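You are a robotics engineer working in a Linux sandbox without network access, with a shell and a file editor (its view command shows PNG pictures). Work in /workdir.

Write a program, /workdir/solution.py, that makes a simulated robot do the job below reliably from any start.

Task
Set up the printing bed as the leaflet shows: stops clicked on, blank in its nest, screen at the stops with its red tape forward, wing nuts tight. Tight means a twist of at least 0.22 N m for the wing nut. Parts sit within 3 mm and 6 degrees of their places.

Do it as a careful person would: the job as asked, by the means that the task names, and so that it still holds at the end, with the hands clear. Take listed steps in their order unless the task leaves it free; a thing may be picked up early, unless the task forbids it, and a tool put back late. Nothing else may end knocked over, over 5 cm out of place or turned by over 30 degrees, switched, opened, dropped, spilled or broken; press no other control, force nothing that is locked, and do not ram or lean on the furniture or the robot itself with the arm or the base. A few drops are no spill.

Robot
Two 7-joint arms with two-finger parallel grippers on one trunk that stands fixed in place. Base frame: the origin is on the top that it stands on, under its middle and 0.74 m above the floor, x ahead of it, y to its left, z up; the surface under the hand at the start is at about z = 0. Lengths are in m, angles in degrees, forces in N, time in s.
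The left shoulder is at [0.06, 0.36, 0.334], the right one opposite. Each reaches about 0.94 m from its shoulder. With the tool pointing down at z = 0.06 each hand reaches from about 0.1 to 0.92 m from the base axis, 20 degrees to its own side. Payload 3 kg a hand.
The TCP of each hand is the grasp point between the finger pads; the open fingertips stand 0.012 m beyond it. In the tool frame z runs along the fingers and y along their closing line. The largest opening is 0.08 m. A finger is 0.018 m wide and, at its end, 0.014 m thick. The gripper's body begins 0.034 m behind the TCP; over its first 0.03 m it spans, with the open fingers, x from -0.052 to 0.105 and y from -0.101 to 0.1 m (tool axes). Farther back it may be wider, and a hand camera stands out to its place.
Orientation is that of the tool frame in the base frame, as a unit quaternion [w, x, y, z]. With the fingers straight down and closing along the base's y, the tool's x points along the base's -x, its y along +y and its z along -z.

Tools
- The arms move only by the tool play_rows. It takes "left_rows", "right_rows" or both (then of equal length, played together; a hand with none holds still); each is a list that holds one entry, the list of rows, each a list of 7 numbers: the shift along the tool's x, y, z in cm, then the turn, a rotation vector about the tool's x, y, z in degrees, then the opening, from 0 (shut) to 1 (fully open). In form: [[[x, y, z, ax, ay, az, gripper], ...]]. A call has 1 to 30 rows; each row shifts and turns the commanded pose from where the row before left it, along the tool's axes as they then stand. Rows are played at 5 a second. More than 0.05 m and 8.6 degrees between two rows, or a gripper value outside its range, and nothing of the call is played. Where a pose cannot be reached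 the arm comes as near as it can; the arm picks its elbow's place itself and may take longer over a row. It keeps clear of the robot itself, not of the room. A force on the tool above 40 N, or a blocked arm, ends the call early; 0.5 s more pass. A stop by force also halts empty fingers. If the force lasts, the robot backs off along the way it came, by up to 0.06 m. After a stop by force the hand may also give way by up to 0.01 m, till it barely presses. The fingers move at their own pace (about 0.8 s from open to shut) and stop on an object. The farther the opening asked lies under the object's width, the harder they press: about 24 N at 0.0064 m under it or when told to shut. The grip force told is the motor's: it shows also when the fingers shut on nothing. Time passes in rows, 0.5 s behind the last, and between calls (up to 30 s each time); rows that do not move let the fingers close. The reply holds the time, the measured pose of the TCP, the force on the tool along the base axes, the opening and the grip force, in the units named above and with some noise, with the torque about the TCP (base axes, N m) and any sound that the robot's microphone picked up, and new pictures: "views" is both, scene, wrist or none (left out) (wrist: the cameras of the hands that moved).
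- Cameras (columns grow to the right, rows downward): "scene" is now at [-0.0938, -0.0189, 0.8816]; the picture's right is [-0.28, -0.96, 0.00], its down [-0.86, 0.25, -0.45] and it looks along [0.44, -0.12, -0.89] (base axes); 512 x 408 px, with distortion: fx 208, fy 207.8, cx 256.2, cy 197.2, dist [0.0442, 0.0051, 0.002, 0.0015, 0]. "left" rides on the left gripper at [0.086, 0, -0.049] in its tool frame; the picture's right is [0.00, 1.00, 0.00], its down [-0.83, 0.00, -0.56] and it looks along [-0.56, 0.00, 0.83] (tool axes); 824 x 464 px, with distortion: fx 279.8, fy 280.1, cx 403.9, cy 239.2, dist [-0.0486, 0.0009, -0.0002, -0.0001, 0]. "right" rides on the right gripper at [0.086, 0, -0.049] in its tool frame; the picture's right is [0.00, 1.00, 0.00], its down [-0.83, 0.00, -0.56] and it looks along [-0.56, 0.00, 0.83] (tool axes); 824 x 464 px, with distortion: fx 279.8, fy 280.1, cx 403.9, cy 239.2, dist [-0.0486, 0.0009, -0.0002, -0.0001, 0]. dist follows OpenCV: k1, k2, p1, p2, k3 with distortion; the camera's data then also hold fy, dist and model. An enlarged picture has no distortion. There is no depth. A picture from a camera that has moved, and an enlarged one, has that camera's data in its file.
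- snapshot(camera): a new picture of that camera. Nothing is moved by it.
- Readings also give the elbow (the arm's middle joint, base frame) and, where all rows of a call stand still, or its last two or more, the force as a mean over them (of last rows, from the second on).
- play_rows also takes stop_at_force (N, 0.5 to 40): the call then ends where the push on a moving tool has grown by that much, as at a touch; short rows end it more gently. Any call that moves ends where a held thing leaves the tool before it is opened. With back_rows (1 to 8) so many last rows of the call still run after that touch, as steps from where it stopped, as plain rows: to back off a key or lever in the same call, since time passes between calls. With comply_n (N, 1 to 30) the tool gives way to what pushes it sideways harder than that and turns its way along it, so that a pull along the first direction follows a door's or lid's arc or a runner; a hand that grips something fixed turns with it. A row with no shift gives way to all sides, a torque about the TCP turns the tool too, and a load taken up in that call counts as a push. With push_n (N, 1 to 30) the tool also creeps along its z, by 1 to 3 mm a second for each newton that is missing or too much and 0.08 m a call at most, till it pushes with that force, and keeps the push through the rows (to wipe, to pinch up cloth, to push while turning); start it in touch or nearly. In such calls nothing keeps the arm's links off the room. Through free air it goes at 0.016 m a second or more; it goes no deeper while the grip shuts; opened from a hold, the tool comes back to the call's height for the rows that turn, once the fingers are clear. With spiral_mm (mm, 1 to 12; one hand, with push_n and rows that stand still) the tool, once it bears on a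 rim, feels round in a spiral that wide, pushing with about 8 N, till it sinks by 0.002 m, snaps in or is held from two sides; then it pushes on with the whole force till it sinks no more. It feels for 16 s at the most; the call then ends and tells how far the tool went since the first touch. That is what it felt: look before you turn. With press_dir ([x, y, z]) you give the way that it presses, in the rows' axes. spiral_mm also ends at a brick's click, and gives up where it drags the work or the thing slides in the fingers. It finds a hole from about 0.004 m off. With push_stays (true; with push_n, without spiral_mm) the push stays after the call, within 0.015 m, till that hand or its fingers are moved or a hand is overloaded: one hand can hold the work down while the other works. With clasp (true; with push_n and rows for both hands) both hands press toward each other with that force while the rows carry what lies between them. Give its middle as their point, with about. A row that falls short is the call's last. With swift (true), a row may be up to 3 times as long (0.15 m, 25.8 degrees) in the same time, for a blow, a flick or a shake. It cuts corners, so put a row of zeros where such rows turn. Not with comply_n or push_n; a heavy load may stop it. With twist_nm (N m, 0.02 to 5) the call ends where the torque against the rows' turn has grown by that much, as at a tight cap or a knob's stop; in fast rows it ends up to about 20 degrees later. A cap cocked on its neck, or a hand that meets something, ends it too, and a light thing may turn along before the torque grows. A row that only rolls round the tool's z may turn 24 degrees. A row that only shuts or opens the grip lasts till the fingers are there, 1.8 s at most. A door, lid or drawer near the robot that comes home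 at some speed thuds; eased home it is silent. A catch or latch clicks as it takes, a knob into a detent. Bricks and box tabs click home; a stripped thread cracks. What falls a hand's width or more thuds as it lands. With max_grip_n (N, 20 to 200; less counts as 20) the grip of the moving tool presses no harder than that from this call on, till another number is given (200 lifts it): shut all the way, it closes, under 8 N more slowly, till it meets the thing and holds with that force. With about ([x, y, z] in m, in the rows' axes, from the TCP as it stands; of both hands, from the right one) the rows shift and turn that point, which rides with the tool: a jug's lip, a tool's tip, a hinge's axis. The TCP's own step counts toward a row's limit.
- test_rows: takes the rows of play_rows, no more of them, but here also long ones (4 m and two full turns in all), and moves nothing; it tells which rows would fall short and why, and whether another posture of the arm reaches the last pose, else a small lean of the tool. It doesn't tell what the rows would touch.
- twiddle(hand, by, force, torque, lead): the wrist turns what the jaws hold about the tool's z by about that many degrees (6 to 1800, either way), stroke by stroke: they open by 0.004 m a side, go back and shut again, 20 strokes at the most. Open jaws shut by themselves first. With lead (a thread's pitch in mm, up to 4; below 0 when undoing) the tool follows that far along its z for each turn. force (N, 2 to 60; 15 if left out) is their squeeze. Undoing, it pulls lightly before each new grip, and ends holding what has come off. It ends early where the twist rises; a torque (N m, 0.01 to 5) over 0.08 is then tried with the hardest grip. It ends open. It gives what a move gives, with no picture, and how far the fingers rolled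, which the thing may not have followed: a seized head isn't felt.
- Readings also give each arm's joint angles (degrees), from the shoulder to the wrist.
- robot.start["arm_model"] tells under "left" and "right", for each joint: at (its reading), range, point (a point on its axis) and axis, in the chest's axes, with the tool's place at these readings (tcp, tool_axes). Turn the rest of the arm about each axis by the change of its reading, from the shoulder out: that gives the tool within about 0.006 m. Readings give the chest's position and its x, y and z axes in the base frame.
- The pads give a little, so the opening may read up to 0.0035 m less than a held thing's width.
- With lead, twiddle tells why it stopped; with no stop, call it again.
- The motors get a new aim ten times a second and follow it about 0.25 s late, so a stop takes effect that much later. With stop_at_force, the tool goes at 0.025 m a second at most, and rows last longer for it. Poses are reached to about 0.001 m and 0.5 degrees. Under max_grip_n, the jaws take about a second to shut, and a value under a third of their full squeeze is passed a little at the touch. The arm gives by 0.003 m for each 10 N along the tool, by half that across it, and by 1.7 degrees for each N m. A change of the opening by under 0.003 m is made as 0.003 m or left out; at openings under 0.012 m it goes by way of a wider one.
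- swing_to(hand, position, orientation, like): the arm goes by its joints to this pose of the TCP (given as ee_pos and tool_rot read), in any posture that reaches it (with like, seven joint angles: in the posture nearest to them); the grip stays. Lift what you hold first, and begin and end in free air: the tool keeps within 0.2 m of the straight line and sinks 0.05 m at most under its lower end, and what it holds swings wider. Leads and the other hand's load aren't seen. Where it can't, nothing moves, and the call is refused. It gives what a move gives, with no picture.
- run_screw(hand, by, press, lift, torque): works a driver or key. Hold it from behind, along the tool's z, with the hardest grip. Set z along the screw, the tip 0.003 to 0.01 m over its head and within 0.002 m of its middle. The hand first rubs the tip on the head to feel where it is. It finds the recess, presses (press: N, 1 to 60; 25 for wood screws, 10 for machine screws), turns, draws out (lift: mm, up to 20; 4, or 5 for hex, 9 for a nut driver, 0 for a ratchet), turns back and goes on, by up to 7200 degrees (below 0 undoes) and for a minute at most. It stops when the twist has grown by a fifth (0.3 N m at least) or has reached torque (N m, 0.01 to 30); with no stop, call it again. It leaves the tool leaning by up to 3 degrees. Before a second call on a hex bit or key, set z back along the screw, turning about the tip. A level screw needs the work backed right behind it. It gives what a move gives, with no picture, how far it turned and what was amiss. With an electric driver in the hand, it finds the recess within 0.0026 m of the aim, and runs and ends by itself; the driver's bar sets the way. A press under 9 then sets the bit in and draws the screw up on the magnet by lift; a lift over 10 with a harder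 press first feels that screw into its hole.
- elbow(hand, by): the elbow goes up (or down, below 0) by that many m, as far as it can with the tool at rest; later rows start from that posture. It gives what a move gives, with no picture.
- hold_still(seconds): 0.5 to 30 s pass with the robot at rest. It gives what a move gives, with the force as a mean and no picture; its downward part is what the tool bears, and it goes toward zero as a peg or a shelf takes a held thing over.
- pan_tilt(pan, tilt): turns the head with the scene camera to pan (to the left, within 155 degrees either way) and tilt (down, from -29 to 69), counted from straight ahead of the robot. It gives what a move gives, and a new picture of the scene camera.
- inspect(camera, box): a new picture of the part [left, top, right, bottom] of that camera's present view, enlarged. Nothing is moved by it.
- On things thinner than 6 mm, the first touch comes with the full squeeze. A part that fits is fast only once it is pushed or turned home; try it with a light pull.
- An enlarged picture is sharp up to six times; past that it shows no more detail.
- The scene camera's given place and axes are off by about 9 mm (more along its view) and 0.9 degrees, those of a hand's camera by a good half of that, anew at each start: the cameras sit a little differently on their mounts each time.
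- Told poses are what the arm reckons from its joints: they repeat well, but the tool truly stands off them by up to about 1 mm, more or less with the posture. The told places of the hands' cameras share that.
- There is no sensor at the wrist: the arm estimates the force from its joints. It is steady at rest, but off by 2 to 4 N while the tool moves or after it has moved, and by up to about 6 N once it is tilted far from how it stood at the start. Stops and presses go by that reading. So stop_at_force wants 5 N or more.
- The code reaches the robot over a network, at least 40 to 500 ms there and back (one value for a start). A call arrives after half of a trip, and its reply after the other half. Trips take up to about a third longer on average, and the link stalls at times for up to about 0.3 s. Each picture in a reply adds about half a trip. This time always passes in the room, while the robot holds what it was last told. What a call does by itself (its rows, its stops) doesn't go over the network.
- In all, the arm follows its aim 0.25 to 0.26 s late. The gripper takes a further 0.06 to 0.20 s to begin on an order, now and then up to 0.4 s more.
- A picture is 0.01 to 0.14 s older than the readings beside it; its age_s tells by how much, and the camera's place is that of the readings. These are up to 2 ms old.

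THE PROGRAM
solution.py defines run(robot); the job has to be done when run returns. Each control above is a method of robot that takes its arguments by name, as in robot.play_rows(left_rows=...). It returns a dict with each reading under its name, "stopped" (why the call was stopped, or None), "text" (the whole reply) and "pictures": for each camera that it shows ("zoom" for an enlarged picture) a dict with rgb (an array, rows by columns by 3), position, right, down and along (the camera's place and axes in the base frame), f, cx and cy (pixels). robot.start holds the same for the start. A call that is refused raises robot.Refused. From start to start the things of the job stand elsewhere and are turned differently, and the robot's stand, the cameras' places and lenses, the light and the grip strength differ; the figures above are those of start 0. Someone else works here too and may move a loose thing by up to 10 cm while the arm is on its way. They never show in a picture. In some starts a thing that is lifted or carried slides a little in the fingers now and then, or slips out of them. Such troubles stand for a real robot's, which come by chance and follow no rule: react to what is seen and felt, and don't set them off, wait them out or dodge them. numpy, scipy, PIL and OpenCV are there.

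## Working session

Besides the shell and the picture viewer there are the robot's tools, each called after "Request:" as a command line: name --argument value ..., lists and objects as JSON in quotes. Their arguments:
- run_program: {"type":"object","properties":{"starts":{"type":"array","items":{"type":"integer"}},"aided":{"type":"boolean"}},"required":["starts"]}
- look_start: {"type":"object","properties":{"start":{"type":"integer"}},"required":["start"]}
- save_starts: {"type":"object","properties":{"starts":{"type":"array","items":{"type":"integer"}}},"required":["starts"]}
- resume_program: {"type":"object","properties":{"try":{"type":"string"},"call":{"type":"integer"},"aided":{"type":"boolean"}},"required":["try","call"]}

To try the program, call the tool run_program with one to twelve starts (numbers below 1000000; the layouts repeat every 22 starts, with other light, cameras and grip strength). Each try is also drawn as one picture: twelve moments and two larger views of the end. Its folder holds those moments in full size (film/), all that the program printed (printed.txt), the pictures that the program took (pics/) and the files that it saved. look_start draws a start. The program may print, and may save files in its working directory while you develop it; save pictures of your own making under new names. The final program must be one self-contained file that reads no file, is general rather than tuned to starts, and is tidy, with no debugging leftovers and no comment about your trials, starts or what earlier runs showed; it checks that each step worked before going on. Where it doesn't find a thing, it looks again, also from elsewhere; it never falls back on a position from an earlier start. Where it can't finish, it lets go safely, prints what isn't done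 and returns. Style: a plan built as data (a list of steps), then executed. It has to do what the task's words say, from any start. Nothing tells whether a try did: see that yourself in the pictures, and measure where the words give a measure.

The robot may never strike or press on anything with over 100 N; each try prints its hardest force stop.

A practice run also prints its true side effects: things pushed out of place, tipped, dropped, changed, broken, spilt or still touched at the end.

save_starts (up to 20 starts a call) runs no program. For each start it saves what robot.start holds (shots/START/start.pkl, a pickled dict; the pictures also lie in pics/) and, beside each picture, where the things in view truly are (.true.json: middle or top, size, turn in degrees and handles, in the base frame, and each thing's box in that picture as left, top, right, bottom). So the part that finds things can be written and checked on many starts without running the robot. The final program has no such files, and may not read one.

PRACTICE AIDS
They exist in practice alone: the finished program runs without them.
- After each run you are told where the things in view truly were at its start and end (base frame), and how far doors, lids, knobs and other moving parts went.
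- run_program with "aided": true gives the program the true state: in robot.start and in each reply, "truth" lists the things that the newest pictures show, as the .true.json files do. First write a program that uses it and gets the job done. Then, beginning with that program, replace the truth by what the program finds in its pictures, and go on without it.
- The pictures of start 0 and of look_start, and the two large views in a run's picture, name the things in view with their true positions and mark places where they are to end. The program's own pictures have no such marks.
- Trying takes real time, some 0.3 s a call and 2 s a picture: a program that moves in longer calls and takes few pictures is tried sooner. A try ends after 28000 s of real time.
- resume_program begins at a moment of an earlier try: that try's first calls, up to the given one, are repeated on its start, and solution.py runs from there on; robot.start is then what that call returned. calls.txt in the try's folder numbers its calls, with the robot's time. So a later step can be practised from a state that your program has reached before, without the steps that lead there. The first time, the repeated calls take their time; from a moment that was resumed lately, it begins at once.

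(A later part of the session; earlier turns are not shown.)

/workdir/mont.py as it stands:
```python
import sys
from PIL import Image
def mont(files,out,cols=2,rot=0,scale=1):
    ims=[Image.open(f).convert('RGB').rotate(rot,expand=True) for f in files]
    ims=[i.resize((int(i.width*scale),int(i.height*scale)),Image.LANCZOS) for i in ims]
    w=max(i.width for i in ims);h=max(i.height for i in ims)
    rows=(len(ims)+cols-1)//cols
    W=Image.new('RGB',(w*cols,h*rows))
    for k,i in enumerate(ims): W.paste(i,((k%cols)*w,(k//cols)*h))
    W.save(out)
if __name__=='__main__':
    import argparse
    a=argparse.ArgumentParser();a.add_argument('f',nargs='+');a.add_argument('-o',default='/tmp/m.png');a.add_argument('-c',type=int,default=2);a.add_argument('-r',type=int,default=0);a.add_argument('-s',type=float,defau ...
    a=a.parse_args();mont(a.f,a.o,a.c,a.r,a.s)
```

View /tmp/m.png

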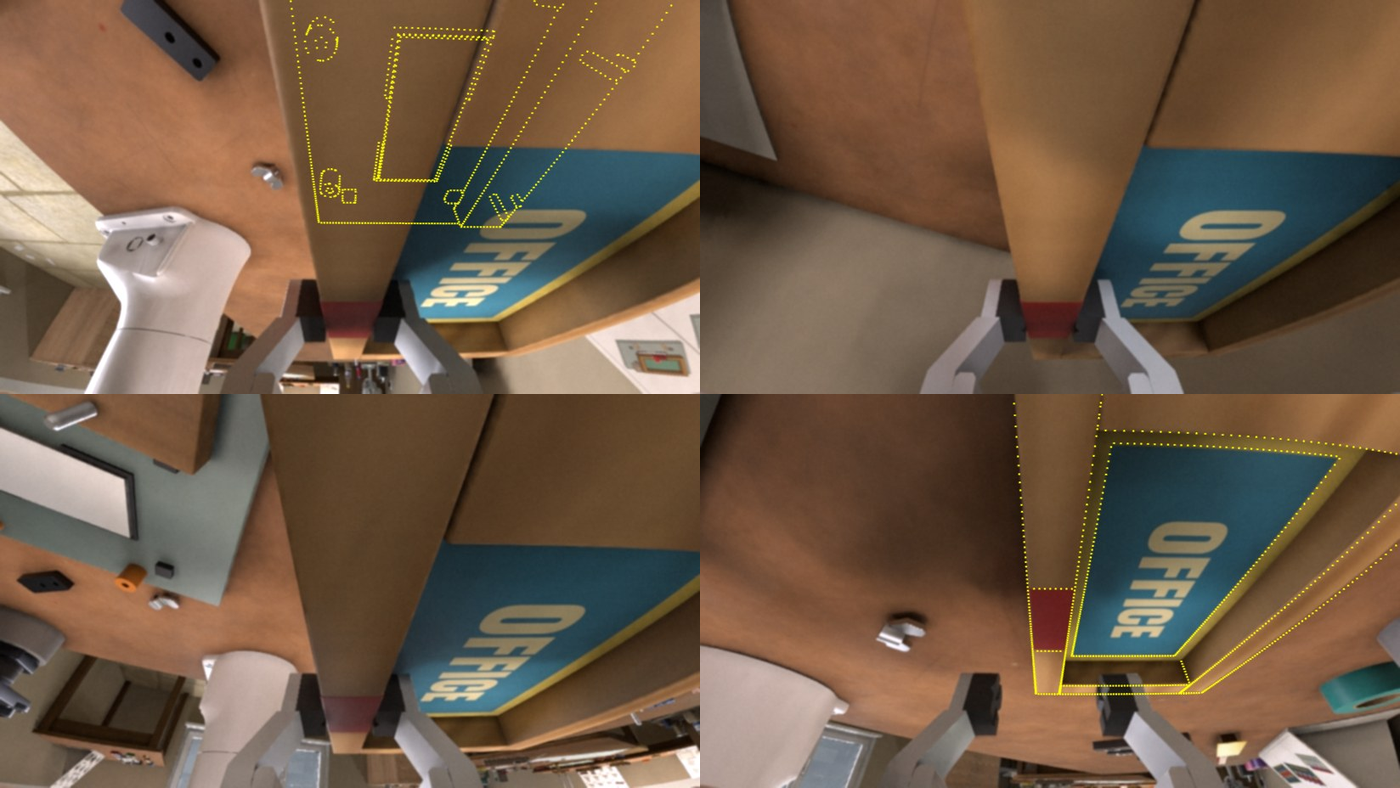

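```bash
cd /workdir/runs && cat > /tmp/tr.sh <<'EOF'
#!/bin/bash
# usage: tr.sh dir from-pattern nlines
f=/workdir/runs/$1/trace.txt
n=$(grep -n -m1 -- "$2" $f | cut -d: -f1)
sed -n "$n,$((n+$3))p" $f | sed -e 's/np.float64//g' -e "s/\[('ng bed.*\(('ng nut.*\)/\1/" -e "s/, ('[^']*', \[[^]]*\], [-0-9]*, [0-9]*)\]$/&/" | grep -v '>> [a-z ]*: ' | cut -c1-${4:-190}
EOF
chmod +x /tmp/tr.sh; /tmp/tr.sh 025_start6 "done: second strap" 95
```

```text
[ 446.6 #341]  ways wing nut/1(156.6,-231.2,0.0 y55.9) q0.57 {'rright': (10.9), 'rshunt': (14.9), 'lright': (5.7), 'lshunt': (8.0)}
[ 446.6 #341]  ways wing nut/1(184.0,-404.0,0.0 y-156.0) q0.64 {'rshunt': (21.0), 'lshunt': (20.2)}
[ 446.6 #341] TAKE left wing nut/1(156.6,-231.2,0.0 y55.9) q0.57 right tool (157.1,-230.4,16.3 y-124.1 p27)
[ 455.1 #343]  swing right True (380.0,-360.0,600.0 y-0.0 p-20) [ -2 -23   1 100   0 123  -1] off plan 1.0
[ 458.7 #344]  swing left True (165.9,-217.4,156.3 y-124.1 p27) [ 30  25  47 132  11  14 -62] off plan 1.0
[ 460.6 #347]   recognise wing nut/1(153.0,-232.0,0.0 y56.0) q0.54
[ 460.6 #347]   recognise wing nut/1(153.0,-232.0,0.0 y56.0) q0.54
[ 460.6 #347]   located wing nut/1(153.0,-232.0,0.0 y56.0) q0.54 [('ng nut', [153, -231, 8], 146, 90)]
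[ 466.0 #349]   located wing nut/1(153.5,-231.5,0.0 y56.4) q0.56 [('ng nut', [153, -231, 8], 146, 90)]
[ 470.9 #352]   shut 35.3 (153.4,-230.2,16.4 y-123.4 p27) F [-1.2  1.2 -0.5]
[ 472.8 #354]   held q0.77 w35.3 [-0.02 -0.96  0.45] [ 0.63 -0.66 -0.02] tilt -0.9
[ 472.8 #354] PUT DOWN
[ 479.5 #355]  swing left True (538.6,206.9,156.7 y30.0 p-44) [  4  26   5 110  24  81  27] off plan 0.0
[ 483.1 #360]   held q0.73 w35.3 [-0.34  0.01  0.92] [-0.33  5.27 -1.14] tilt 4.4
[ 494.0 #369]  put wing nut/0(512.5,191.7,0.0 y-148.9) q0.00 [('ng nut', [514, 192, 11], -60, 0)]
[ 494.0 #369]  ways wing nut/1(184.0,-404.0,0.0 y-156.0) q0.64 {'rshunt': (25.0), 'lshunt': (24.2)}
[ 494.0 #369]  ways wing nut/0(512.5,191.7,0.0 y-148.9) q0.00 {'rfit': (1.4), 'rshunt': (10.3), 'lfit': (0.7), 'lshunt': (10.4)}
[ 494.0 #369] TAKE left wing nut/0(512.5,191.7,0.0 y-148.9) q0.00 fit tool (512.5,191.7,15.5 y-58.9 p0)
[ 497.8 #370]  swing left True (512.5,191.7,155.5 y-58.9 p0) [ 18   6   2 141  -1  33 -38] off plan 3.0
[ 499.4 #373]   recognise wing nut/0(513.4,191.5,0.0 y-149.6) q0.71
[ 499.4 #373]   located wing nut/0(513.4,191.5,0.0 y-149.6) q0.72 [('ng nut', [514, 192, 11], -60, 0)]
[ 502.1 #375]   located wing nut/0(513.4,191.9,0.0 y-149.4) q0.72 [('ng nut', [514, 192, 11], -60, 0)]
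[ 507.0 #378]   shut 14.2 (513.2,192.4,15.6 y-59.8 p0) F [-1.6  1.4 -0.1]
[ 509.0 #380]   held q0.42 w14.2 [ 3.58  0.07 -1.38] [ 1.19  1.3  -4.29] tilt 1.5
[ 509.0 #380] PLACE first wing nut
[ 512.8 #381]  swing left True (355.6,-73.2,193.8 y-95.5 p1) [ 46   7  10 133  -2  38 -39] off plan 0.0
[ 514.4 #384]   held q0.62 w14.2 [-2.77 -0.06  1.71] [-1.38 -2.15 -3.08] tilt -0.7
[ 514.4 #385]   bed q0.70 n929 (413.6,-149.7,-0.0 y-1.1) [-1.64  0.22 -0.04] [ 0.    0.16 -0.31]
[ 518.8 #388]   held q0.68 w14.2 [ 0.3   0.19 -0.39] [ 0.1   0.73 -0.3 ] tilt -0.0
[ 518.8 #388]   bed q0.66 n1677 (413.8,-149.6,0.4 y-1.1) [0.26 0.08 0.41] [-0.09  0.26  0.01]
[ 528.9 #396]   lower True [-0.33 -0.13 -0.48] [0.35 0.31 0.14] F [-0.6  3.9  0.3] [ 46  22   9 132  -6  27 -40]
[ 535.7 #400]  swing left True (355.3,-70.5,222.7 y-60.0 p0) [ 73   4 -17 131   2  45  -5] off plan 3.0
[ 537.2 #403]   bed q0.69 n902 (413.4,-150.3,0.0 y-0.9) [-0.38 -0.7   0.04] [0.2  0.01 0.13]
[ 539.5 #405]   nut q0.40 (-60.0,78.9,63.5 y-179.4) [ 70  18 -13 133   8  30 -10] [('ng nut', [355, -70, 74], -78, 0)]
[ 544.5 #408]   shut 13.9 (355.3,-70.1,81.8 y-90.2 p-0) F [ 1.6  1.6 -0.1]
[ 546.7 #409]   turn 150 False False 150 w 13.4 F [2.6 2.1 2.1] T 0.05
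[ 552.0 #412]   nut q0.65 (-60.2,79.7,63.6 y53.6) [ 71  22 -14 133  12  26 -12] [('ng nut', [355, -70, 74], 142, 0)]
[ 555.9 #415]   shut 14.2 (355.0,-69.8,80.5 y-37.6 p-0) F [-2.3  1.9 -1.4]
[ 558.7 #416]   turn 203 False False 203 w 14.2 F [1.6 2.3 1.9] T 0.0
[ 563.7 #419]   nut q0.77 (-60.4,79.5,63.0 y-148.3) [ 69  22 -12 133  11  26 -12] [('ng nut', [355, -70, 73], -60, 0)]
[ 567.2 #422]   shut 14.2 (354.5,-68.9,79.4 y-59.8 p-0) F [-0.2  3.4 -1.3]
[ 571.0 #423]   turn 181 False False 181 w 13.4 F [-0.5  1.5 -3.4] T 0.02
[ 575.2 #426]   nut q0.68 (-60.9,79.8,62.9 y52.0) [ 69  22 -13 133  11  26 -12] [('ng nut', [355, -70, 73], 141, 0)]
[ 579.0 #429]   shut 14.2 (354.1,-69.2,79.9 y-39.3 p-0) F [ 0.2  3.7 -0.7]
[ 581.9 #430]   turn 201 False False 202 w 13.4 F [ 0.4  4.3 -0.5] T 0.0
[ 586.8 #433]   nut q0.71 (-61.2,80.0,62.3 y-128.3) [ 68  22 -11 133  10  26 -11] [('ng nut', [355, -70, 72], -39, 0)]
[ 590.9 #436]   shut 14.2 (354.0,-68.9,79.2 y-39.9 p0) F [ 0.5  2.7 -0.6]
[ 593.7 #437]   turn 201 False False 201 w 13.4 F [ 2.9  6.3 -0.2] T -0.12
[ 598.3 #440]   nut q0.68 (-61.1,80.0,61.8 y51.9) [ 69  22 -12 133  10  26 -11] [('ng nut', [354, -70, 72], 141, 0)]
[ 602.0 #443]   shut 14.2 (353.7,-69.0,78.8 y-39.6 p-0) F [-0.9  4.  -0.6]
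[ 604.8 #444]   turn 201 False False 201 w 13.4 F [0.2 5.2 4.1] T -0.05
[ 609.4 #447]   nut q0.67 (-61.2,79.8,61.3 y-128.3) [ 68  22 -11 133  10  26 -12] [('ng nut', [354, -70, 71], -39, 0)]
[ 613.1 #450]   shut 14.2 (354.5,-69.7,78.2 y-39.2 p-0) F [-0.9  1.5 -1.5]
[ 615.9 #451]   turn 201 False False 201 w 14.2 F [-1.3  5.6 -0.6] T 0.02
[ 620.6 #454]   nut q0.76 (-60.9,79.6,60.4 y32.9) [ 68  22 -12 133  10  26 -11] [('ng nut', [354, -70, 71], 122, 0)]
[ 624.6 #457]   shut 14.2 (354.5,-70.0,77.3 y-58.2 p-0) F [-1.1  1.9  0.8]
[ 627.1 #458]   turn 182 False False 182 w 14.2 F [ 0.3  3.3 -1. ] T -0.08
[ 631.3 #461]   nut q0.76 (-60.9,79.7,60.2 y-146.3) [ 69  23 -12 132  10  26 -11] [('ng nut', [354, -70, 70], -57, 0)]
[ 634.8 #464]   shut 14.2 (354.3,-69.5,77.4 y-57.6 p-0) F [-0.4  0.2 -1.1]
[ 637.4 #465]   turn 183 False False 183 w 14.2 F [-1.8  2.5 -0.6] T -0.14
[ 641.5 #468]   nut q0.75 (-61.3,79.5,59.5 y31.6) [ 68  22 -12 133  10  25 -11] [('ng nut', [354, -70, 70], 120, 0)]
[ 644.8 #471]   shut 14.2 (354.3,-69.4,76.1 y-59.5 p-0) F [0.3 1.9 0.3]
[ 648.6 #474]    twist 0.01 0.01 w 14.2
[ 666.5 #492]   turn 181 True False 180 w 14.2 F [ 3.  -0.8 -3.2] T -0.09
[ 670.6 #495]   nut q0.76 (-61.3,79.6,58.9 y-146.9) [ 69  23 -12 133  10  26 -11] [('ng nut', [354, -70, 69], -58, 0)]
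[ 674.4 #498]   shut 14.2 (354.0,-69.3,76.3 y-58.0 p-0) F [-0.5  1.9 -1.8]
[ 678.2 #501]    twist 0.09 0.09 w 14.2
[ 696.0 #519]   turn 182 True False 180 w 14.2 F [ 2.2  1.  -2.6] T 0.05
[ 700.5 #522]   nut q0.68 (-61.5,79.7,58.6 y35.5) [ 67  22 -10 133   9  26 -10] [('ng nut', [354, -70, 69], 124, 0)]
[ 703.8 #525]   shut 14.2 (353.6,-69.0,74.9 y-55.9 p-0) F [-0.2  1.3 -1.3]
[ 707.6 #528]    twist -0.06 -0.06 w 14.2
[ 725.4 #546]   turn 185 True False 180 w 14.2 F [-0.1  1.7 -1.8] T 0.11
[ 729.4 #549]   nut q0.55 (-61.8,79.8,58.0 y-138.2) [ 68  22 -11 133  10  25 -11] [('ng nut', [354, -70, 68], -48, 0)]
[ 733.6 #552]   shut 14.2 (353.1,-69.0,74.6 y-49.7 p-0) F [-0.5  1.4 -0.4]
[ 737.4 #555]    twist -0.26 -0.25 w 14.2
[ 750.1 #567]    twist 0.19 0.18 w 13.4
[ 750.1 #567]   turn 191 True True 90 w 13.4 F [ 2.5 -0.2 -0.3] T 0.18
[ 752.1 #568]  ways wing nut/1(184.0,-404.0,0.0 y-156.0) q0.64 {'rshunt': (21.0), 'lshunt': (20.3)}
[ 752.1 #568] TAKE left wing nut/1(184.0,-404.0,0.0 y-156.0) q0.64 shunt tool (187.6,-402.5,16.5 y24.0 p-52)
[ 759.1 #570]  swing left True (215.1,-390.2,156.5 y24.0 p-52) [54 56 22 71 40 62 69] off plan 1.0
[ 759.1 #571]   test left hand would fall short: row 1, 2 (row 1: the arm would meet the robot's body; short by 0.009 m and 0.0 degrees; another posture of the arm reaches the last pose)
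[ 759.1 #571] TROUBLE the left hand would fall short ('ng nut', [180, -406, 8], -65, 90)]
[ 759.1 #571]  ways wing nut/1(184.0,-404.0,0.0 y-156.0) q0.64 {'rshunt': (21.0), 'lshunt': (24.1)}
[ 759.1 #571] TAKE right wing nut/1(184.0,-404.0,0.0 y-156.0) q0.64 shunt tool (187.2,-406.3,16.5 y-36.0 p-52)
[ 763.2 #572]  swing left True (380.0,360.0,600.0 y-0.0 p-20) [ -2 -23   2 100   0 123  -1] off plan 0.0
[ 767.1 #573]  swing right True (211.5,-424.1,156.5 y-36.0 p-52) [-105  -69   90  158   45  108  -45] off plan 6.0
[ 768.8 #576]   recognise wing nut/1(179.0,-405.7,0.0 y-154.0) q0.54
[ 768.8 #576]   recognise wing nut/1(179.0,-405.7,0.0 y-154.0) q0.55
[ 768.8 #576]   located wing nut/1(179.0,-405.7,0.0 y-154.0) q0.54 [('ng nut', [353, -70, 68], -114, 0), ('ng nut', [180, -406, 8], -65, 90)]
[ 772.9 #578]   located wing nut/1(179.1,-405.7,0.0 y-155.1) q0.58 [('ng nut', [353, -70, 68], -114, 0), ('ng nut', [180, -406, 8], -65, 90)]
[ 778.0 #581]   shut 13.9 (182.1,-407.9,16.7 y-34.9 p-52) F [-2.2  2.4  3.1]
[ 779.9 #583]   held q0.13 w11.8 [0. 0. 0.] [-0.  0.  0.] tilt -0.0
[ 779.9 #583] PUT DOWN
```

```bash
cd /workdir/runs && /tmp/tr.sh 025_start2 "done: second front" 62 170; echo ......; /tmp/tr.sh 025_start2 "done: first wing" 60 220
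```

```text
[ 210.6 #173]  ways blank/0(257.5,128.7,12.0 y64.9) q0.92 {'rfit': (2.2), 'rshunt': (6.7), 'lfit': (9.0), 'lshunt': (9.2)}
[ 210.6 #173] TAKE right blank/0(257.5,128.7,12.0 y64.9) q0.92 fit tool (257.5,128.7,25.0 y-115.1 p0)
[ 214.0 #175]  swing right True (257.5,128.7,165.0 y-115.1 p0) [  51   12   17  132   -6   38 -172] off plan 1.0
[ 215.8 #178]   recognise blank/0(256.1,127.9,12.0 y65.3) q0.90
[ 215.8 #178]   located blank/0(256.1,127.9,12.0 y65.3) q0.91 [(' blank', [257, 128, 15], -115, 0)]
[ 217.4 #180]   located blank/0(256.6,127.9,12.0 y65.3) q0.96 [(' blank', [257, 128, 15], -115, 0)]
[ 221.8 #183]   shut 53.6 (257.1,128.2,25.0 y-114.9 p0) F [ 0.4 -1.1  0.9]
[ 223.5 #185]   held q0.86 w53.6 [ 0.01  0.34 -0.02] [-0.24 -0.05  0.05] tilt 0.3
[ 223.5 #185] PLACE blank
[ 225.4 #186]   stopped swing_to stopped (right hand): the held thing left the tool; the commanded pose is now the measured one
[ 225.4 #186]    heard: thud
[ 225.4 #186]  swing right False (337.2,-93.4,141.9 y-170.3 p0) [  43   -5    1  159    1   26 -148] off plan 1.0
[ 230.6 #188]  swing right True (380.0,-360.0,600.0 y-0.0 p-20) [ -1 -23   0 100   0 123   0] off plan 2.0
[ 234.8 #189]  swing right True (337.2,-93.4,141.9 y-170.3 p0) [  37   -5    7  159    2   27 -148] off plan 7.0
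[ 236.8 #193] TROUBLE the blank has slipped out of the fingers ('ng nut', [183, -356, 8], -7, 90)]
[ 241.4 #194]  swing right True (380.0,-360.0,600.0 y-0.0 p-20) [ -2 -23   2 100   0 123  -1] off plan 0.0
[ 243.8 #195]  swing left True (350.0,-93.5,380.0 y-0.0 p-22) [ 52   5  -1 104  17  85  48] off plan 2.0
[ 248.2 #198]  swing left True (350.0,186.5,380.0 y-20.0 p-22) [ 19 -25   8 134   6  92   6] off plan 0.0
[ 249.2 #201]   recognise blank/0(607.8,-177.8,0.0 y89.5) q0.37
[ 249.2 #202]   recognise blank/0(91.3,318.2,0.0 y69.3) q0.07
[ 252.8 #203]  swing left True (380.0,360.0,600.0 y-0.0 p-20) [ -2 -23   2 100   0 123  -1] off plan 0.0
[ 254.7 #204]  swing right True (350.0,-393.5,380.0 y-0.0 p-22) [ -6 -33   0 141  -2  94  -5] off plan 1.0
[ 255.7 #207]   recognise blank/0(14.0,286.7,12.0 y-17.6) q0.31
[ 255.7 #208]   recognise blank/0(84.2,-397.0,0.0 y42.0) q0.10
[ 259.2 #209]  swing right True (350.0,-93.5,380.0 y20.0 p-22) [ 33 -15   5 126   8  91  16] off plan 0.0
[ 260.3 #212]   recognise blank/0(338.8,-99.3,21.0 y8.0) q0.64
[ 260.3 #212]  ways blank/0(338.8,-99.3,21.0 y8.0) q0.64 {'rfit': (5.5), 'rshunt': (9.1), 'lfit': (4.7), 'lshunt': (8.7)}
[ 260.3 #212] TAKE left blank/0(338.8,-99.3,21.0 y8.0) q0.64 fit tool (337.0,-99.5,35.4 y-172.0 p15)
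[ 264.7 #213]  swing right True (380.0,-360.0,600.0 y-0.0 p-20) [ -2 -23   2 100   0 123  -1] off plan 0.0
[ 269.2 #214]  swing left True (345.6,-98.3,175.4 y-172.0 p15) [  40   15   15  123   13   50 -126] off plan 4.0
[ 271.0 #217]   recognise blank/0(338.0,-101.6,21.0 y7.4) q0.53
[ 271.0 #217]   recognise blank/0(338.0,-101.6,21.0 y7.4) q0.53
[ 271.0 #217]   located blank/0(338.0,-101.6,21.0 y7.4) q0.53 [(' blank', [339, -100, 27], -172, 0)]
[ 272.8 #219]   recognise blank/0(337.2,-102.4,21.0 y7.4) q0.53
[ 272.8 #219]   recognise blank/0(337.0,-100.4,21.0 y7.4) q0.53
[ 272.8 #219]   located blank/0(337.2,-102.4,21.0 y7.4) q0.53 [(' blank', [339, -100, 27], -172, 0)]
[ 277.5 #222]   shut 54.1 (335.0,-102.3,35.7 y-172.7 p15) F [1.3 0.7 0.7]
[ 288.9 #237]   held q0.81 w54.1 [ 0.7  -0.15 -3.21] [-0.62  0.17 -0.27] tilt 0.0
[ 288.9 #237] PLACE blank
[ 288.9 #237] TROUBLE the blank cannot be seated as it is held ('ng nut', [183, -356, 8], -7, 90)]
[ 288.9 #237] PUT DOWN
[ 297.1 #238]  swing left True (534.3,279.4,154.9 y-150.0 p15) [   5   11    3  132   11   50 -151] off plan 1.0
[ 298.2 #241] TROUBLE something lies on the chosen place ('ng nut', [183, -356, 8], -7, 90)]
[ 298.2 #241] PUT DOWN
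[ 303.3 #242]  swing left True (554.3,379.4,154.9 y-150.0 p15) [  -7   13    3  128    8   53 -159] off plan 0.0
[ 304.4 #245] TROUBLE something lies on the chosen place ('ng nut', [183, -356, 8], -7, 90)]
[ 304.4 #245] PUT DOWN
[ 304.4 #246] REFUSED swing_to it found no way there; nothing moved
[ 304.4 #246]  swing left False (345.4,268.7,154.9 y-30.0 p15) [  -6   13    2  128    8   53 -159] off plan 132.0
[ 309.4 #247]   stopped swing_to stopped (left hand): the held thing left the tool; the commanded pose is now the measured one
[ 309.4 #247]    heard: thud
[ 309.4 #247]  swing left False (380.0,360.0,600.0 y-0.0 p-20) [  -5    2    1  130    8   54 -133] off plan 132.0
[ 317.4 #250]  swing left True (380.0,360.0,600.0 y-0.0 p-20) [ -3 -23   2 100   1 123  -1] off plan 1.0
[ 322.2 #251]  swing left True (345.4,268.7,154.9 y-30.0 p15) [  90  -17  -62  157  138  -21 -144] off plan 2.0
[ 327.3 #257] TROUBLE the blank has slipped out of the fingers ('ng nut', [183, -356, 8], -7, 90)]
[ 329.8 #258]   stopped swing_to stopped (left hand): the arm was blocked (forearm on something outside); the commanded pose is now the measured one
[ 329.8 #258]  swing left False (380.0,360.0,600.0 y-0.0 p-20) [  86  -31  -62  154  101   -5 -106] off plan 128.0
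......
[ 748.4 #682]  ways wing nut/1(180.7,-352.8,0.0 y-96.4) q0.61 {'rshunt': (26.5), 'lshunt': (16.8)}
[ 748.4 #682] TAKE left wing nut/1(180.7,-352.8,0.0 y-96.4) q0.61 shunt tool (179.6,-350.7,16.9 y173.6 p29)
[ 753.7 #684]  swing left True (196.3,-352.6,156.9 y173.6 p29) [  62   52   16   67   14   74 -118] off plan 1.0
[ 753.7 #685]   test left hand would fall short: row 1, 2 (row 1: the arm would meet the robot's body; short by 0.031 m and 0.0 degrees; no clear posture reaches the last pose from here; it does with the tool turned by [
[ 753.7 #685] TROUBLE the left hand would fall short ('ng nut', [183, -356, 8], -7, 90)]
[ 753.7 #685]  ways wing nut/1(180.7,-352.8,0.0 y-96.4) q0.61 {'rshunt': (26.5), 'lshunt': (20.8)}
[ 753.7 #685] TAKE left wing nut/1(180.7,-352.8,0.0 y-96.4) q0.61 shunt tool (179.6,-350.7,16.9 y173.6 p29)
[ 755.2 #686]  swing left True (196.3,-352.6,156.9 y173.6 p29) [  62   52   16   67   14   74 -118] off plan 1.0
[ 755.2 #687]   test left hand would fall short: row 1, 2 (row 1: the arm would meet the robot's body; short by 0.031 m and 0.0 degrees; no clear posture reaches the last pose from here; it does with the tool turned by [
[ 755.2 #687] TROUBLE the left hand would fall short ('ng nut', [183, -356, 8], -7, 90)]
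[ 755.2 #687]  ways wing nut/1(180.7,-352.8,0.0 y-96.4) q0.61 {'rshunt': (26.5), 'lshunt': (21.8)}
[ 755.2 #687] TAKE left wing nut/1(180.7,-352.8,0.0 y-96.4) q0.61 shunt tool (184.2,-351.2,16.5 y23.6 p-52)
[ 760.9 #688]  swing left True (211.9,-339.2,156.5 y23.6 p-52) [47 47 26 87 40 57 64] off plan 0.0
[ 762.1 #691]   recognise wing nut/1(182.6,-356.5,0.0 y-96.2) q0.58
[ 762.1 #691]   located wing nut/1(182.6,-356.5,0.0 y-96.2) q0.58 [('ng nut', [263, -27, 68], -159, 0), ('ng nut', [183, -356, 8], -7, 90)]
[ 764.0 #693]   located wing nut/1(181.8,-356.4,0.0 y-97.1) q0.72 [('ng nut', [263, -27, 68], -159, 0), ('ng nut', [183, -356, 8], -7, 90)]
[ 765.1 #694]    left hand out of reach, approached as far as the arm can: row 2 (row 2: the arm would meet the robot's body; short by 0.007 m and 0.0 degrees)
[ 765.9 #695]    left hand out of reach, approached as far as the arm can: row 1 (row 1: the arm would meet the robot's body; short by 0.009 m and 0.0 degrees)
[ 765.9 #695] TROUBLE the fingers met something on the way to the wing nut ('ng nut', [183, -356, 8], -7, 90)]
[ 765.9 #695]  ways wing nut/1(181.8,-356.4,0.0 y-97.1) q0.72 {'rshunt': (25.7), 'lshunt': (24.0)}
[ 765.9 #695] TAKE left wing nut/1(181.8,-356.4,0.0 y-97.1) q0.72 shunt tool (180.7,-354.3,16.9 y172.9 p29)
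[ 773.5 #697]  swing left True (197.4,-356.4,156.9 y172.9 p29) [  62   54   18   64   13   75 -118] off plan 3.0
[ 773.5 #698]   test left hand would fall short: row 1, 2 (row 1: the arm would meet the robot's body; short by 0.028 m and 0.0 degrees; no clear posture reaches the last pose from here; it does with the tool turned by [
[ 773.5 #698] TROUBLE the left hand would fall short ('ng nut', [183, -356, 8], -7, 90)]
[ 773.5 #698]  ways wing nut/1(181.8,-356.4,0.0 y-97.1) q0.72 {'rshunt': (25.7), 'lshunt': (25.3)}
[ 773.5 #698] TAKE left wing nut/1(181.8,-356.4,0.0 y-97.1) q0.72 shunt tool (185.4,-354.9,16.5 y22.9 p-52)
[ 779.3 #699]  swing left True (213.1,-343.2,156.5 y22.9 p-52) [48 48 26 85 40 58 65] off plan 0.0
[ 780.3 #702]   recognise wing nut/1(182.4,-356.6,0.0 y-96.7) q0.67
[ 780.3 #702]   located wing nut/1(182.4,-356.6,0.0 y-96.7) q0.67 [('ng nut', [263, -27, 68], -159, 0), ('ng nut', [183, -356, 8], -7, 90)]
[ 782.2 #704]   located wing nut/1(181.8,-356.5,0.0 y-97.1) q0.69 [('ng nut', [263, -27, 68], -159, 0), ('ng nut', [183, -356, 8], -7, 90)]
[ 783.1 #705]    left hand out of reach, approached as far as the arm can: row 1 (row 1: the arm would meet the robot's body; short by 0.003 m and 0.0 degrees)
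[ 783.8 #706]    left hand out of reach, approached as far as the arm can: row 1 (row 1: the arm would meet the robot's body; short by 0.009 m and 0.0 degrees)
[ 783.8 #706] TROUBLE the fingers met something on the way to the wing nut ('ng nut', [183, -356, 8], -7, 90)]
[ 783.8 #706]  ways wing nut/1(181.8,-356.5,0.0 y-97.1) q0.69 {'rshunt': (25.7), 'lshunt': (29.1)}
[ 783.8 #706] TAKE right wing nut/1(181.8,-356.5,0.0 y-97.1) q0.69 shunt tool (185.7,-356.9,16.5 y-7.1 p-52)
[ 789.0 #708]  swing left True (380.0,360.0,600.0 y-0.0 p-20) [ -3 -23   2 100   1 123  -1] off plan 0.0
[ 792.0 #709]  swing right True (215.6,-360.7,156.5 y-7.1 p-52) [-74 -42  81 162  32  90 -30] off plan 3.0
[ 793.2 #712]   recognise wing nut/1(182.4,-355.8,0.0 y-96.0) q0.60
[ 793.2 #712]   located wing nut/1(182.4,-355.8,0.0 y-96.1) q0.60 [('ng nut', [263, -27, 68], -159, 0), ('ng nut', [183, -356, 8], -7, 90)]
[ 795.1 #714]   located wing nut/1(182.1,-355.7,0.0 y-97.0) q0.70 [('ng nut', [263, -27, 68], -159, 0), ('ng nut', [183, -356, 8], -7, 90)]
[ 799.1 #717]   shut 11.7 (186.6,-356.2,17.9 y-7.2 p-52) F [ 1.7 -1.7  6.8]
[ 800.7 #719]   held q0.18 w11.7 [0. 0. 0.] [ 0.  0. -0.] tilt -0.0
[ 800.7 #719] PUT DOWN
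[ 806.5 #720]  swing right True (446.0,-562.6,156.7 y30.0 p-45) [ -7  16  -9 128 -30  73 -28] off plan 0.0
[ 809.1 #725]   held q0.20 w11.7 [0. 0. 0.] [ 0.  0. -0.] tilt -0.0
[ 817.7 #733]  put wing nut/1(421.8,-576.4,0.0 y-59.9) q0.00 [('ng nut', [263, -27, 68], -159, 0), ('ng nut', [423, -581, 7], 31, 90)]
[ 817.7 #733]  ways wing nut/1(421.8,-576.4,0.0 y-59.9) q0.00 {'rright': (4.8), 'rshunt': (11.7)}
[ 817.7 #733] TAKE right wing nut/1(421.8,-576.4,0.0 y-59.9) q0.00 right tool (423.2,-578.8,16.5 y-59.9 p-38)
[ 820.3 #734]  swing right True (434.2,-597.9,156.5 y-59.9 p-38) [-39  18   1 121  14  77  15] off plan 2.0
[ 821.3 #737]   recognise wing nut/1(422.1,-581.3,0.0 y-60.2) q0.44
[ 821.3 #737]   recognise wing nut/1(422.1,-581.3,0.0 y-60.2) q0.44
[ 821.3 #737]   located wing nut/1(422.1,-581.3,0.0 y-60.2) q0.44 [('ng nut', [263, -27, 68], -159, 0), ('ng nut', [423, -581, 7], 31, 90)]
[ 825.7 #739]   recognise wing nut/1(421.8,-581.2,0.0 y-63.9) q0.42
[ 825.7 #739]   recognise wing nut/1(421.9,-581.0,0.0 y-62.1) q0.46
[ 825.7 #739]   located wing nut/1(421.9,-581.0,0.0 y-62.0) q0.48 [('ng nut', [263, -27, 68], -159, 0), ('ng nut', [423, -581, 7], 31, 90)]
```

```bash
cd /workdir/runs && /tmp/tr.sh 025_start2 "825.7 #739\]   located" 50 200; echo ......; /tmp/tr.sh 025_start7 "done: first wing" 40 200 | cut -c1-170
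```

```text
[ 825.7 #739]   located wing nut/1(421.9,-581.0,0.0 y-62.0) q0.48 [('ng nut', [263, -27, 68], -159, 0), ('ng nut', [423, -581, 7], 31, 90)]
[ 833.3 #742]   shut 33.8 (423.5,-583.5,16.4 y-62.1 p-37) F [ 0.4 -2.4  1.3]
[ 834.9 #744]   held q0.48 w33.8 [-3.79 -0.2   2.89] [ -0.72 -15.14   0.7 ] tilt -14.6
[ 834.9 #744] PUT DOWN
[ 843.4 #745]  swing right True (484.8,-294.2,161.2 y150.0 p12) [  -4    2   10  143   10   45 -151] off plan 7.0
[ 846.0 #750]   held q0.46 w33.8 [ 0.3  -0.06 -0.25] [-0.01  0.01 -0.02] tilt -14.6
[ 854.5 #758]  put wing nut/0(473.1,-287.1,0.0 y149.6) q0.00 [('ng nut', [263, -27, 68], -159, 0), ('ng nut', [461, -282, 7], -126, 121)]
[ 854.5 #758]  ways wing nut/0(473.1,-287.1,0.0 y149.6) q0.00 {'rfit': (1.3), 'rshunt': (14.9), 'lfit': (0.7), 'lshunt': (14.4)}
[ 854.5 #758] TAKE left wing nut/0(473.1,-287.1,0.0 y149.6) q0.00 fit tool (473.1,-287.1,15.5 y-120.4 p0)
[ 859.6 #759]  swing right True (380.0,-360.0,600.0 y-0.0 p-20) [ -4 -23   3 100   1 123  -1] off plan 1.0
[ 862.5 #760]  swing left True (473.1,-287.1,155.5 y-120.4 p0) [ 55  52   4  65  -3  63 -62] off plan 2.0
[ 863.7 #763]   recognise wing nut/0(472.6,-289.0,0.0 y-121.8) q0.11
[ 863.7 #763]   recognise wing nut/1(467.3,-292.0,0.0 y117.6) q0.13
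[ 863.7 #765]   recognise wing nut/1(458.9,-280.7,0.0 y129.6) q0.25
[ 863.7 #766]   recognise wing nut/1(592.5,-237.3,0.0 y-28.0) q0.11
[ 863.7 #767]   recognise wing nut/1(592.8,-283.7,0.0 y30.4) q0.12
[ 863.7 #768]   recognise wing nut/1(632.0,-303.2,0.0 y93.3) q0.11
[ 863.7 #768] TROUBLE the wing nut is not where it was ('ng nut', [461, -282, 7], -126, 121)]
[ 874.3 #769]  swing left True (380.0,360.0,600.0 y-0.0 p-20) [ -2 -23   2 100   1 123  -1] off plan 0.0
[ 876.1 #770]  swing right True (350.0,-95.2,380.0 y20.0 p-22) [ 33 -16   5 126   8  91  16] off plan 0.0
[ 877.1 #773]   recognise wing nut/1(461.8,-286.2,0.0 y-126.3) q0.32
[ 877.1 #774]   recognise wing nut/1(638.8,-541.8,0.0 y10.4) q0.14
[ 877.1 #775]   recognise wing nut/1(121.7,-375.2,0.0 y-179.0) q0.14
[ 877.1 #776]   recognise wing nut/1(719.6,-716.4,0.0 y174.6) q0.14
[ 877.1 #777]   recognise wing nut/1(657.6,-496.5,0.0 y-163.0) q0.14
[ 881.4 #778]  swing right True (380.0,-360.0,600.0 y-0.0 p-20) [ -2 -23   1 100   1 123  -1] off plan 1.0
[ 883.1 #779]  swing left True (350.0,184.8,380.0 y-20.0 p-22) [ 20 -25   8 134   6  92   6] off plan 0.0
[ 884.2 #782]   recognise wing nut/1(457.5,-280.6,0.0 y143.2) q0.31
[ 884.2 #783]   recognise wing nut/1(63.4,277.9,0.0 y89.5) q0.19
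[ 884.2 #784]   recognise wing nut/1(586.7,-272.9,0.0 y25.8) q0.20
[ 884.2 #785]   recognise wing nut/0(599.7,-469.4,0.0 y-4.8) q0.12
[ 888.0 #786]  swing left True (380.0,360.0,600.0 y-0.0 p-20) [ -2 -23   2 100   0 123  -1] off plan 0.0
[ 889.9 #787]  swing right True (350.0,-395.2,380.0 y-0.0 p-22) [ -6 -33   0 141  -2  94  -5] off plan 1.0
[ 891.0 #790]   recognise wing nut/1(459.5,-280.7,0.0 y147.3) q0.32
[ 891.0 #791]   recognise wing nut/1(660.1,-497.7,0.0 y3.1) q0.12
[ 891.0 #792]   recognise wing nut/1(594.3,-281.4,0.0 y71.0) q0.25
[ 891.0 #793]   recognise wing nut/1(593.7,-487.8,0.0 y155.8) q0.07
[ 891.0 #794]   recognise wing nut/1(30.8,-30.5,0.0 y117.0) q0.08
[ 891.0 #795]   recognise wing nut/0(642.2,-472.3,0.0 y129.8) q0.13
[ 896.4 #796]  swing right True (350.0,-95.2,380.0 y20.0 p-22) [ 33 -16   5 126   8  91  16] off plan 0.0
[ 897.4 #799]   recognise wing nut/1(461.1,-281.2,0.0 y143.0) q0.32
[ 897.4 #800]   recognise wing nut/1(308.8,-172.2,21.0 y3.6) q0.33
[ 901.5 #801]  swing right True (300.0,104.8,300.0 y160.0 p-22) [ 62  -2   7 127 -26  58 -76] off plan 7.0
[ 902.5 #804]   recognise wing nut/1(586.3,120.0,0.0 y101.8) q0.17
[ 902.5 #805]   recognise wing nut/0(384.6,-25.7,21.0 y2.9) q0.00
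[ 902.5 #806]   recognise wing nut/0(252.3,-48.6,21.0 y11.0) q0.00
[ 902.5 #807]   recognise wing nut/1(24.9,-30.0,0.0 y-57.3) q0.15
[ 906.7 #808]  swing right True (380.0,-360.0,600.0 y-0.0 p-20) [ -3 -23   2 100   0 123  -1] off plan 0.0
[ 910.0 #809]  swing left True (300.0,-345.2,300.0 y160.0 p-22) [  61   32   18   84  -33   57 -109] off plan 2.0
[ 911.1 #812]   recognise wing nut/1(387.4,65.2,0.0 y8.8) q0.72
......
[ 720.7 #623]  ways wing nut/1(194.3,-383.2,0.0 y79.8) q0.54 {'rshunt': (20.9), 'lshunt': (15.6)}
[ 720.7 #623] TAKE left wing nut/1(194.3,-383.2,0.0 y79.8) q0.54 shunt tool (193.0,-383.7,16.9 y-160.2 p29)
[ 724.9 #625]  swing left True (208.9,-378.0,156.9 y-160.2 p29) [ 61  50  18  74  18  58 -98] off plan 1.0
[ 726.2 #628]   recognise wing nut/1(191.0,-383.3,0.0 y79.6) q0.59
[ 726.2 #628]   located wing nut/1(191.0,-383.3,0.0 y79.6) q0.59 [('ng nut', [469, -94, 68], -130, 0), ('ng nut', [191, -384, 8], 170, 90)]
[ 728.5 #630]   recognise wing nut/0(183.8,-384.5,0.0 y174.1) q0.01
[ 728.5 #630]   recognise wing nut/1(150.8,-380.5,0.0 y-143.0) q0.04
[ 734.4 #632] TROUBLE the wing nut is not where it was ('ng nut', [221, -298, 7], 121, 90)]
[ 737.9 #633]  swing left True (380.0,360.0,600.0 y-0.0 p-20) [ -1 -23   1 100   0 123   0] off plan 2.0
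[ 739.7 #634]  swing right True (350.0,-177.1,380.0 y20.0 p-22) [ 27 -24   2 133   4  92   9] off plan 1.0
[ 740.8 #637]   recognise wing nut/1(223.1,-299.5,0.0 y32.2) q0.33
[ 740.8 #638]   recognise wing nut/1(370.9,-837.0,0.0 y4.5) q0.27
[ 740.8 #639]   recognise wing nut/1(414.2,-837.7,0.0 y-56.6) q0.19
[ 740.8 #640]   recognise wing nut/1(4.1,70.7,0.0 y-95.9) q0.12
[ 740.8 #641]   recognise wing nut/0(70.0,-281.4,0.0 y140.2) q0.20
[ 740.8 #642]   recognise wing nut/1(635.3,-590.9,0.0 y1.4) q0.11
[ 746.4 #643]  swing right True (350.0,102.9,380.0 y-0.0 p-22) [ 45   6   7 102  16  85  49] off plan 6.0
[ 747.5 #646]   recognise wing nut/1(223.7,-297.0,0.0 y30.2) q0.35
[ 751.1 #647]  swing right True (350.0,-477.1,380.0 y-20.0 p-22) [-18 -29  -3 138  -2  93   0] off plan 1.0
[ 752.2 #650]   recognise wing nut/1(220.3,-298.8,0.0 y30.8) q0.54
[ 752.2 #650]  ways wing nut/1(220.3,-298.8,0.0 y30.8) q0.54 {'rright': (9.7), 'rshunt': (13.7), 'lright': (5.4), 'lshunt': (7.5)}
[ 752.2 #650] TAKE left wing nut/1(220.3,-298.8,0.0 y30.8) q0.54 right tool (222.7,-297.4,16.5 y30.8 p-38)
[ 756.8 #651]  swing right True (380.0,-360.0,600.0 y-0.0 p-20) [ -4 -23   3 100   1 123  -1] off plan 1.0
[ 759.6 #652]  swing left True (241.7,-286.1,156.5 y30.8 p-38) [ 35  39  37 104  24  42  78] off plan 0.0
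[ 760.7 #655]   recognise wing nut/1(220.6,-297.0,0.0 y30.3) q0.45
[ 760.7 #655]   recognise wing nut/1(220.6,-297.0,0.0 y30.3) q0.45
[ 760.7 #655]   located wing nut/1(221.2,-297.8,0.0 y32.5) q0.41 [('ng nut', [469, -94, 68], -130, 0), ('ng nut', [221, -298, 7], 121, 90)]
[ 764.3 #657]   recognise wing nut/1(220.9,-297.8,0.0 y26.5) q0.39
[ 764.3 #657]   recognise wing nut/1(220.9,-297.8,0.0 y26.5) q0.39
[ 768.4 #660]   recognise wing nut/1(220.8,-296.9,0.0 y30.3) q0.40
[ 768.4 #661]   recognise wing nut/0(61.0,-274.0,0.0 y62.8) q0.14
[ 768.4 #661] TROUBLE the wing nut is not where it was ('ng nut', [221, -298, 7], 121, 90)]
[ 772.7 #662]  swing left True (380.0,360.0,600.0 y-0.0 p-20) [ -2 -23   2 100   0 123  -1] off plan 0.0
[ 774.5 #663]  swing right True (350.0,-177.1,380.0 y20.0 p-22) [ 27 -24   2 134   4  92   9] off plan 1.0
[ 775.6 #666]   recognise wing nut/1(222.6,-299.4,0.0 y32.1) q0.34
[ 775.6 #667]   recognise wing nut/1(418.5,-835.7,0.0 y-169.4) q0.17
[ 775.6 #668]   recognise wing nut/1(370.5,-837.4,0.0 y4.7) q0.26
[ 775.6 #669]   recognise wing nut/1(1.5,74.1,0.0 y-120.0) q0.13
```

```bash
cd /workdir && ls runs/025_start7/*.jpg | xargs -n1 basename | sed -n 45,100p | tr '\n' ' '; echo; ls runs/025_start2/*.jpg | xargs -n1 basename | sed -n 55,125p | tr '\n' ' '
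```

```text
o045_rec19.jpg o046_rec62.jpg o047_trouble.jpg o048_rec68.jpg o049_pick.jpg o050_held.jpg o051_rec59.jpg o052_rec1.jpg o053_rec4.jpg o054_trouble.jpg o055_rec33.jpg o056_rec27.jpg o057_rec19.jpg o058_rec12.jpg o059_rec20.jpg o060_rec11.jpg o061_rec35.jpg o062_rec54.jpg o063_rec45.jpg o064_rec45.jpg o065_rec39.jpg o066_rec39.jpg o067_rec40.jpg o068_rec14.jpg o069_trouble.jpg o070_rec34.jpg o071_rec17.jpg o072_rec26.jpg o073_rec13.jpg o074_rec20.jpg o075_rec12.jpg o076_rec26.jpg o077_rec17.jpg o078_rec54.jpg o079_trouble.jpg o080_rec39.jpg o081_rec36.jpg o082_rec40.jpg o083_trouble.jpg o084_rec34.jpg o085_rec19.jpg o086_rec12.jpg o087_rec19.jpg o088_rec13.jpg o089_rec21.jpg o090_rec24.jpg o091_rec16.jpg o092_rec56.jpg o093_rec39.jpg o094_rec36.jpg o095_rec32.jpg o096_trouble.jpg o097_rec35.jpg o098_rec17.jpg o099_rec18.jpg o100_rec12.jpg 
o055_rec49.jpg o056_rec49.jpg o057_pick.jpg o058_rec68.jpg o059_pick.jpg o060_held.jpg o061_held.jpg o062_trouble.jpg o063_trouble.jpg o064_rec58.jpg o065_pick.jpg o066_trouble.jpg o067_trouble.jpg o068_rec67.jpg o069_pick.jpg o070_trouble.jpg o071_rec60.jpg o072_pick.jpg o073_held.jpg o074_held.jpg o075_rec44.jpg o076_rec44.jpg o077_rec42.jpg o078_rec46.jpg o079_pick.jpg o080_held.jpg o081_held.jpg o082_rec11.jpg o083_rec13.jpg o084_rec25.jpg o085_rec11.jpg o086_rec12.jpg o087_rec11.jpg o088_trouble.jpg o089_rec32.jpg o090_rec14.jpg o091_rec14.jpg o092_rec14.jpg o093_rec14.jpg o094_rec31.jpg o095_rec19.jpg o096_rec20.jpg o097_rec12.jpg o098_rec32.jpg o099_rec12.jpg o100_rec25.jpg o101_rec7.jpg o102_rec8.jpg o103_rec13.jpg o104_rec32.jpg o105_rec33.jpg o106_rec17.jpg o107_rec0.jpg o108_rec0.jpg o109_rec15.jpg o110_rec72.jpg o111_rec0.jpg o112_rec5.jpg o113_trouble.jpg o114_rec31.jpg o115_rec15.jpg o116_rec13.jpg o117_rec15.jpg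 o118_rec15.jpg o119_rec31.jpg o120_rec20.jpg o121_rec19.jpg o122_rec34.jpg o123_rec16.jpg o124_rec8.jpg o125_rec32.jpg 
```

```bash
cd /workdir && a=runs/025_start7; b=runs/025_start2; python3 mont.py $a/o061_rec35.jpg $a/o063_rec45.jpg $a/o065_rec39.jpg $a/o062_rec54.jpg $b/o073_held.jpg $b/o078_rec46.jpg $b/o080_held.jpg $b/o084_rec25.jpg $b/o110_rec72.jpg -c 3 -s 0.62
```

```text
(no output)
```

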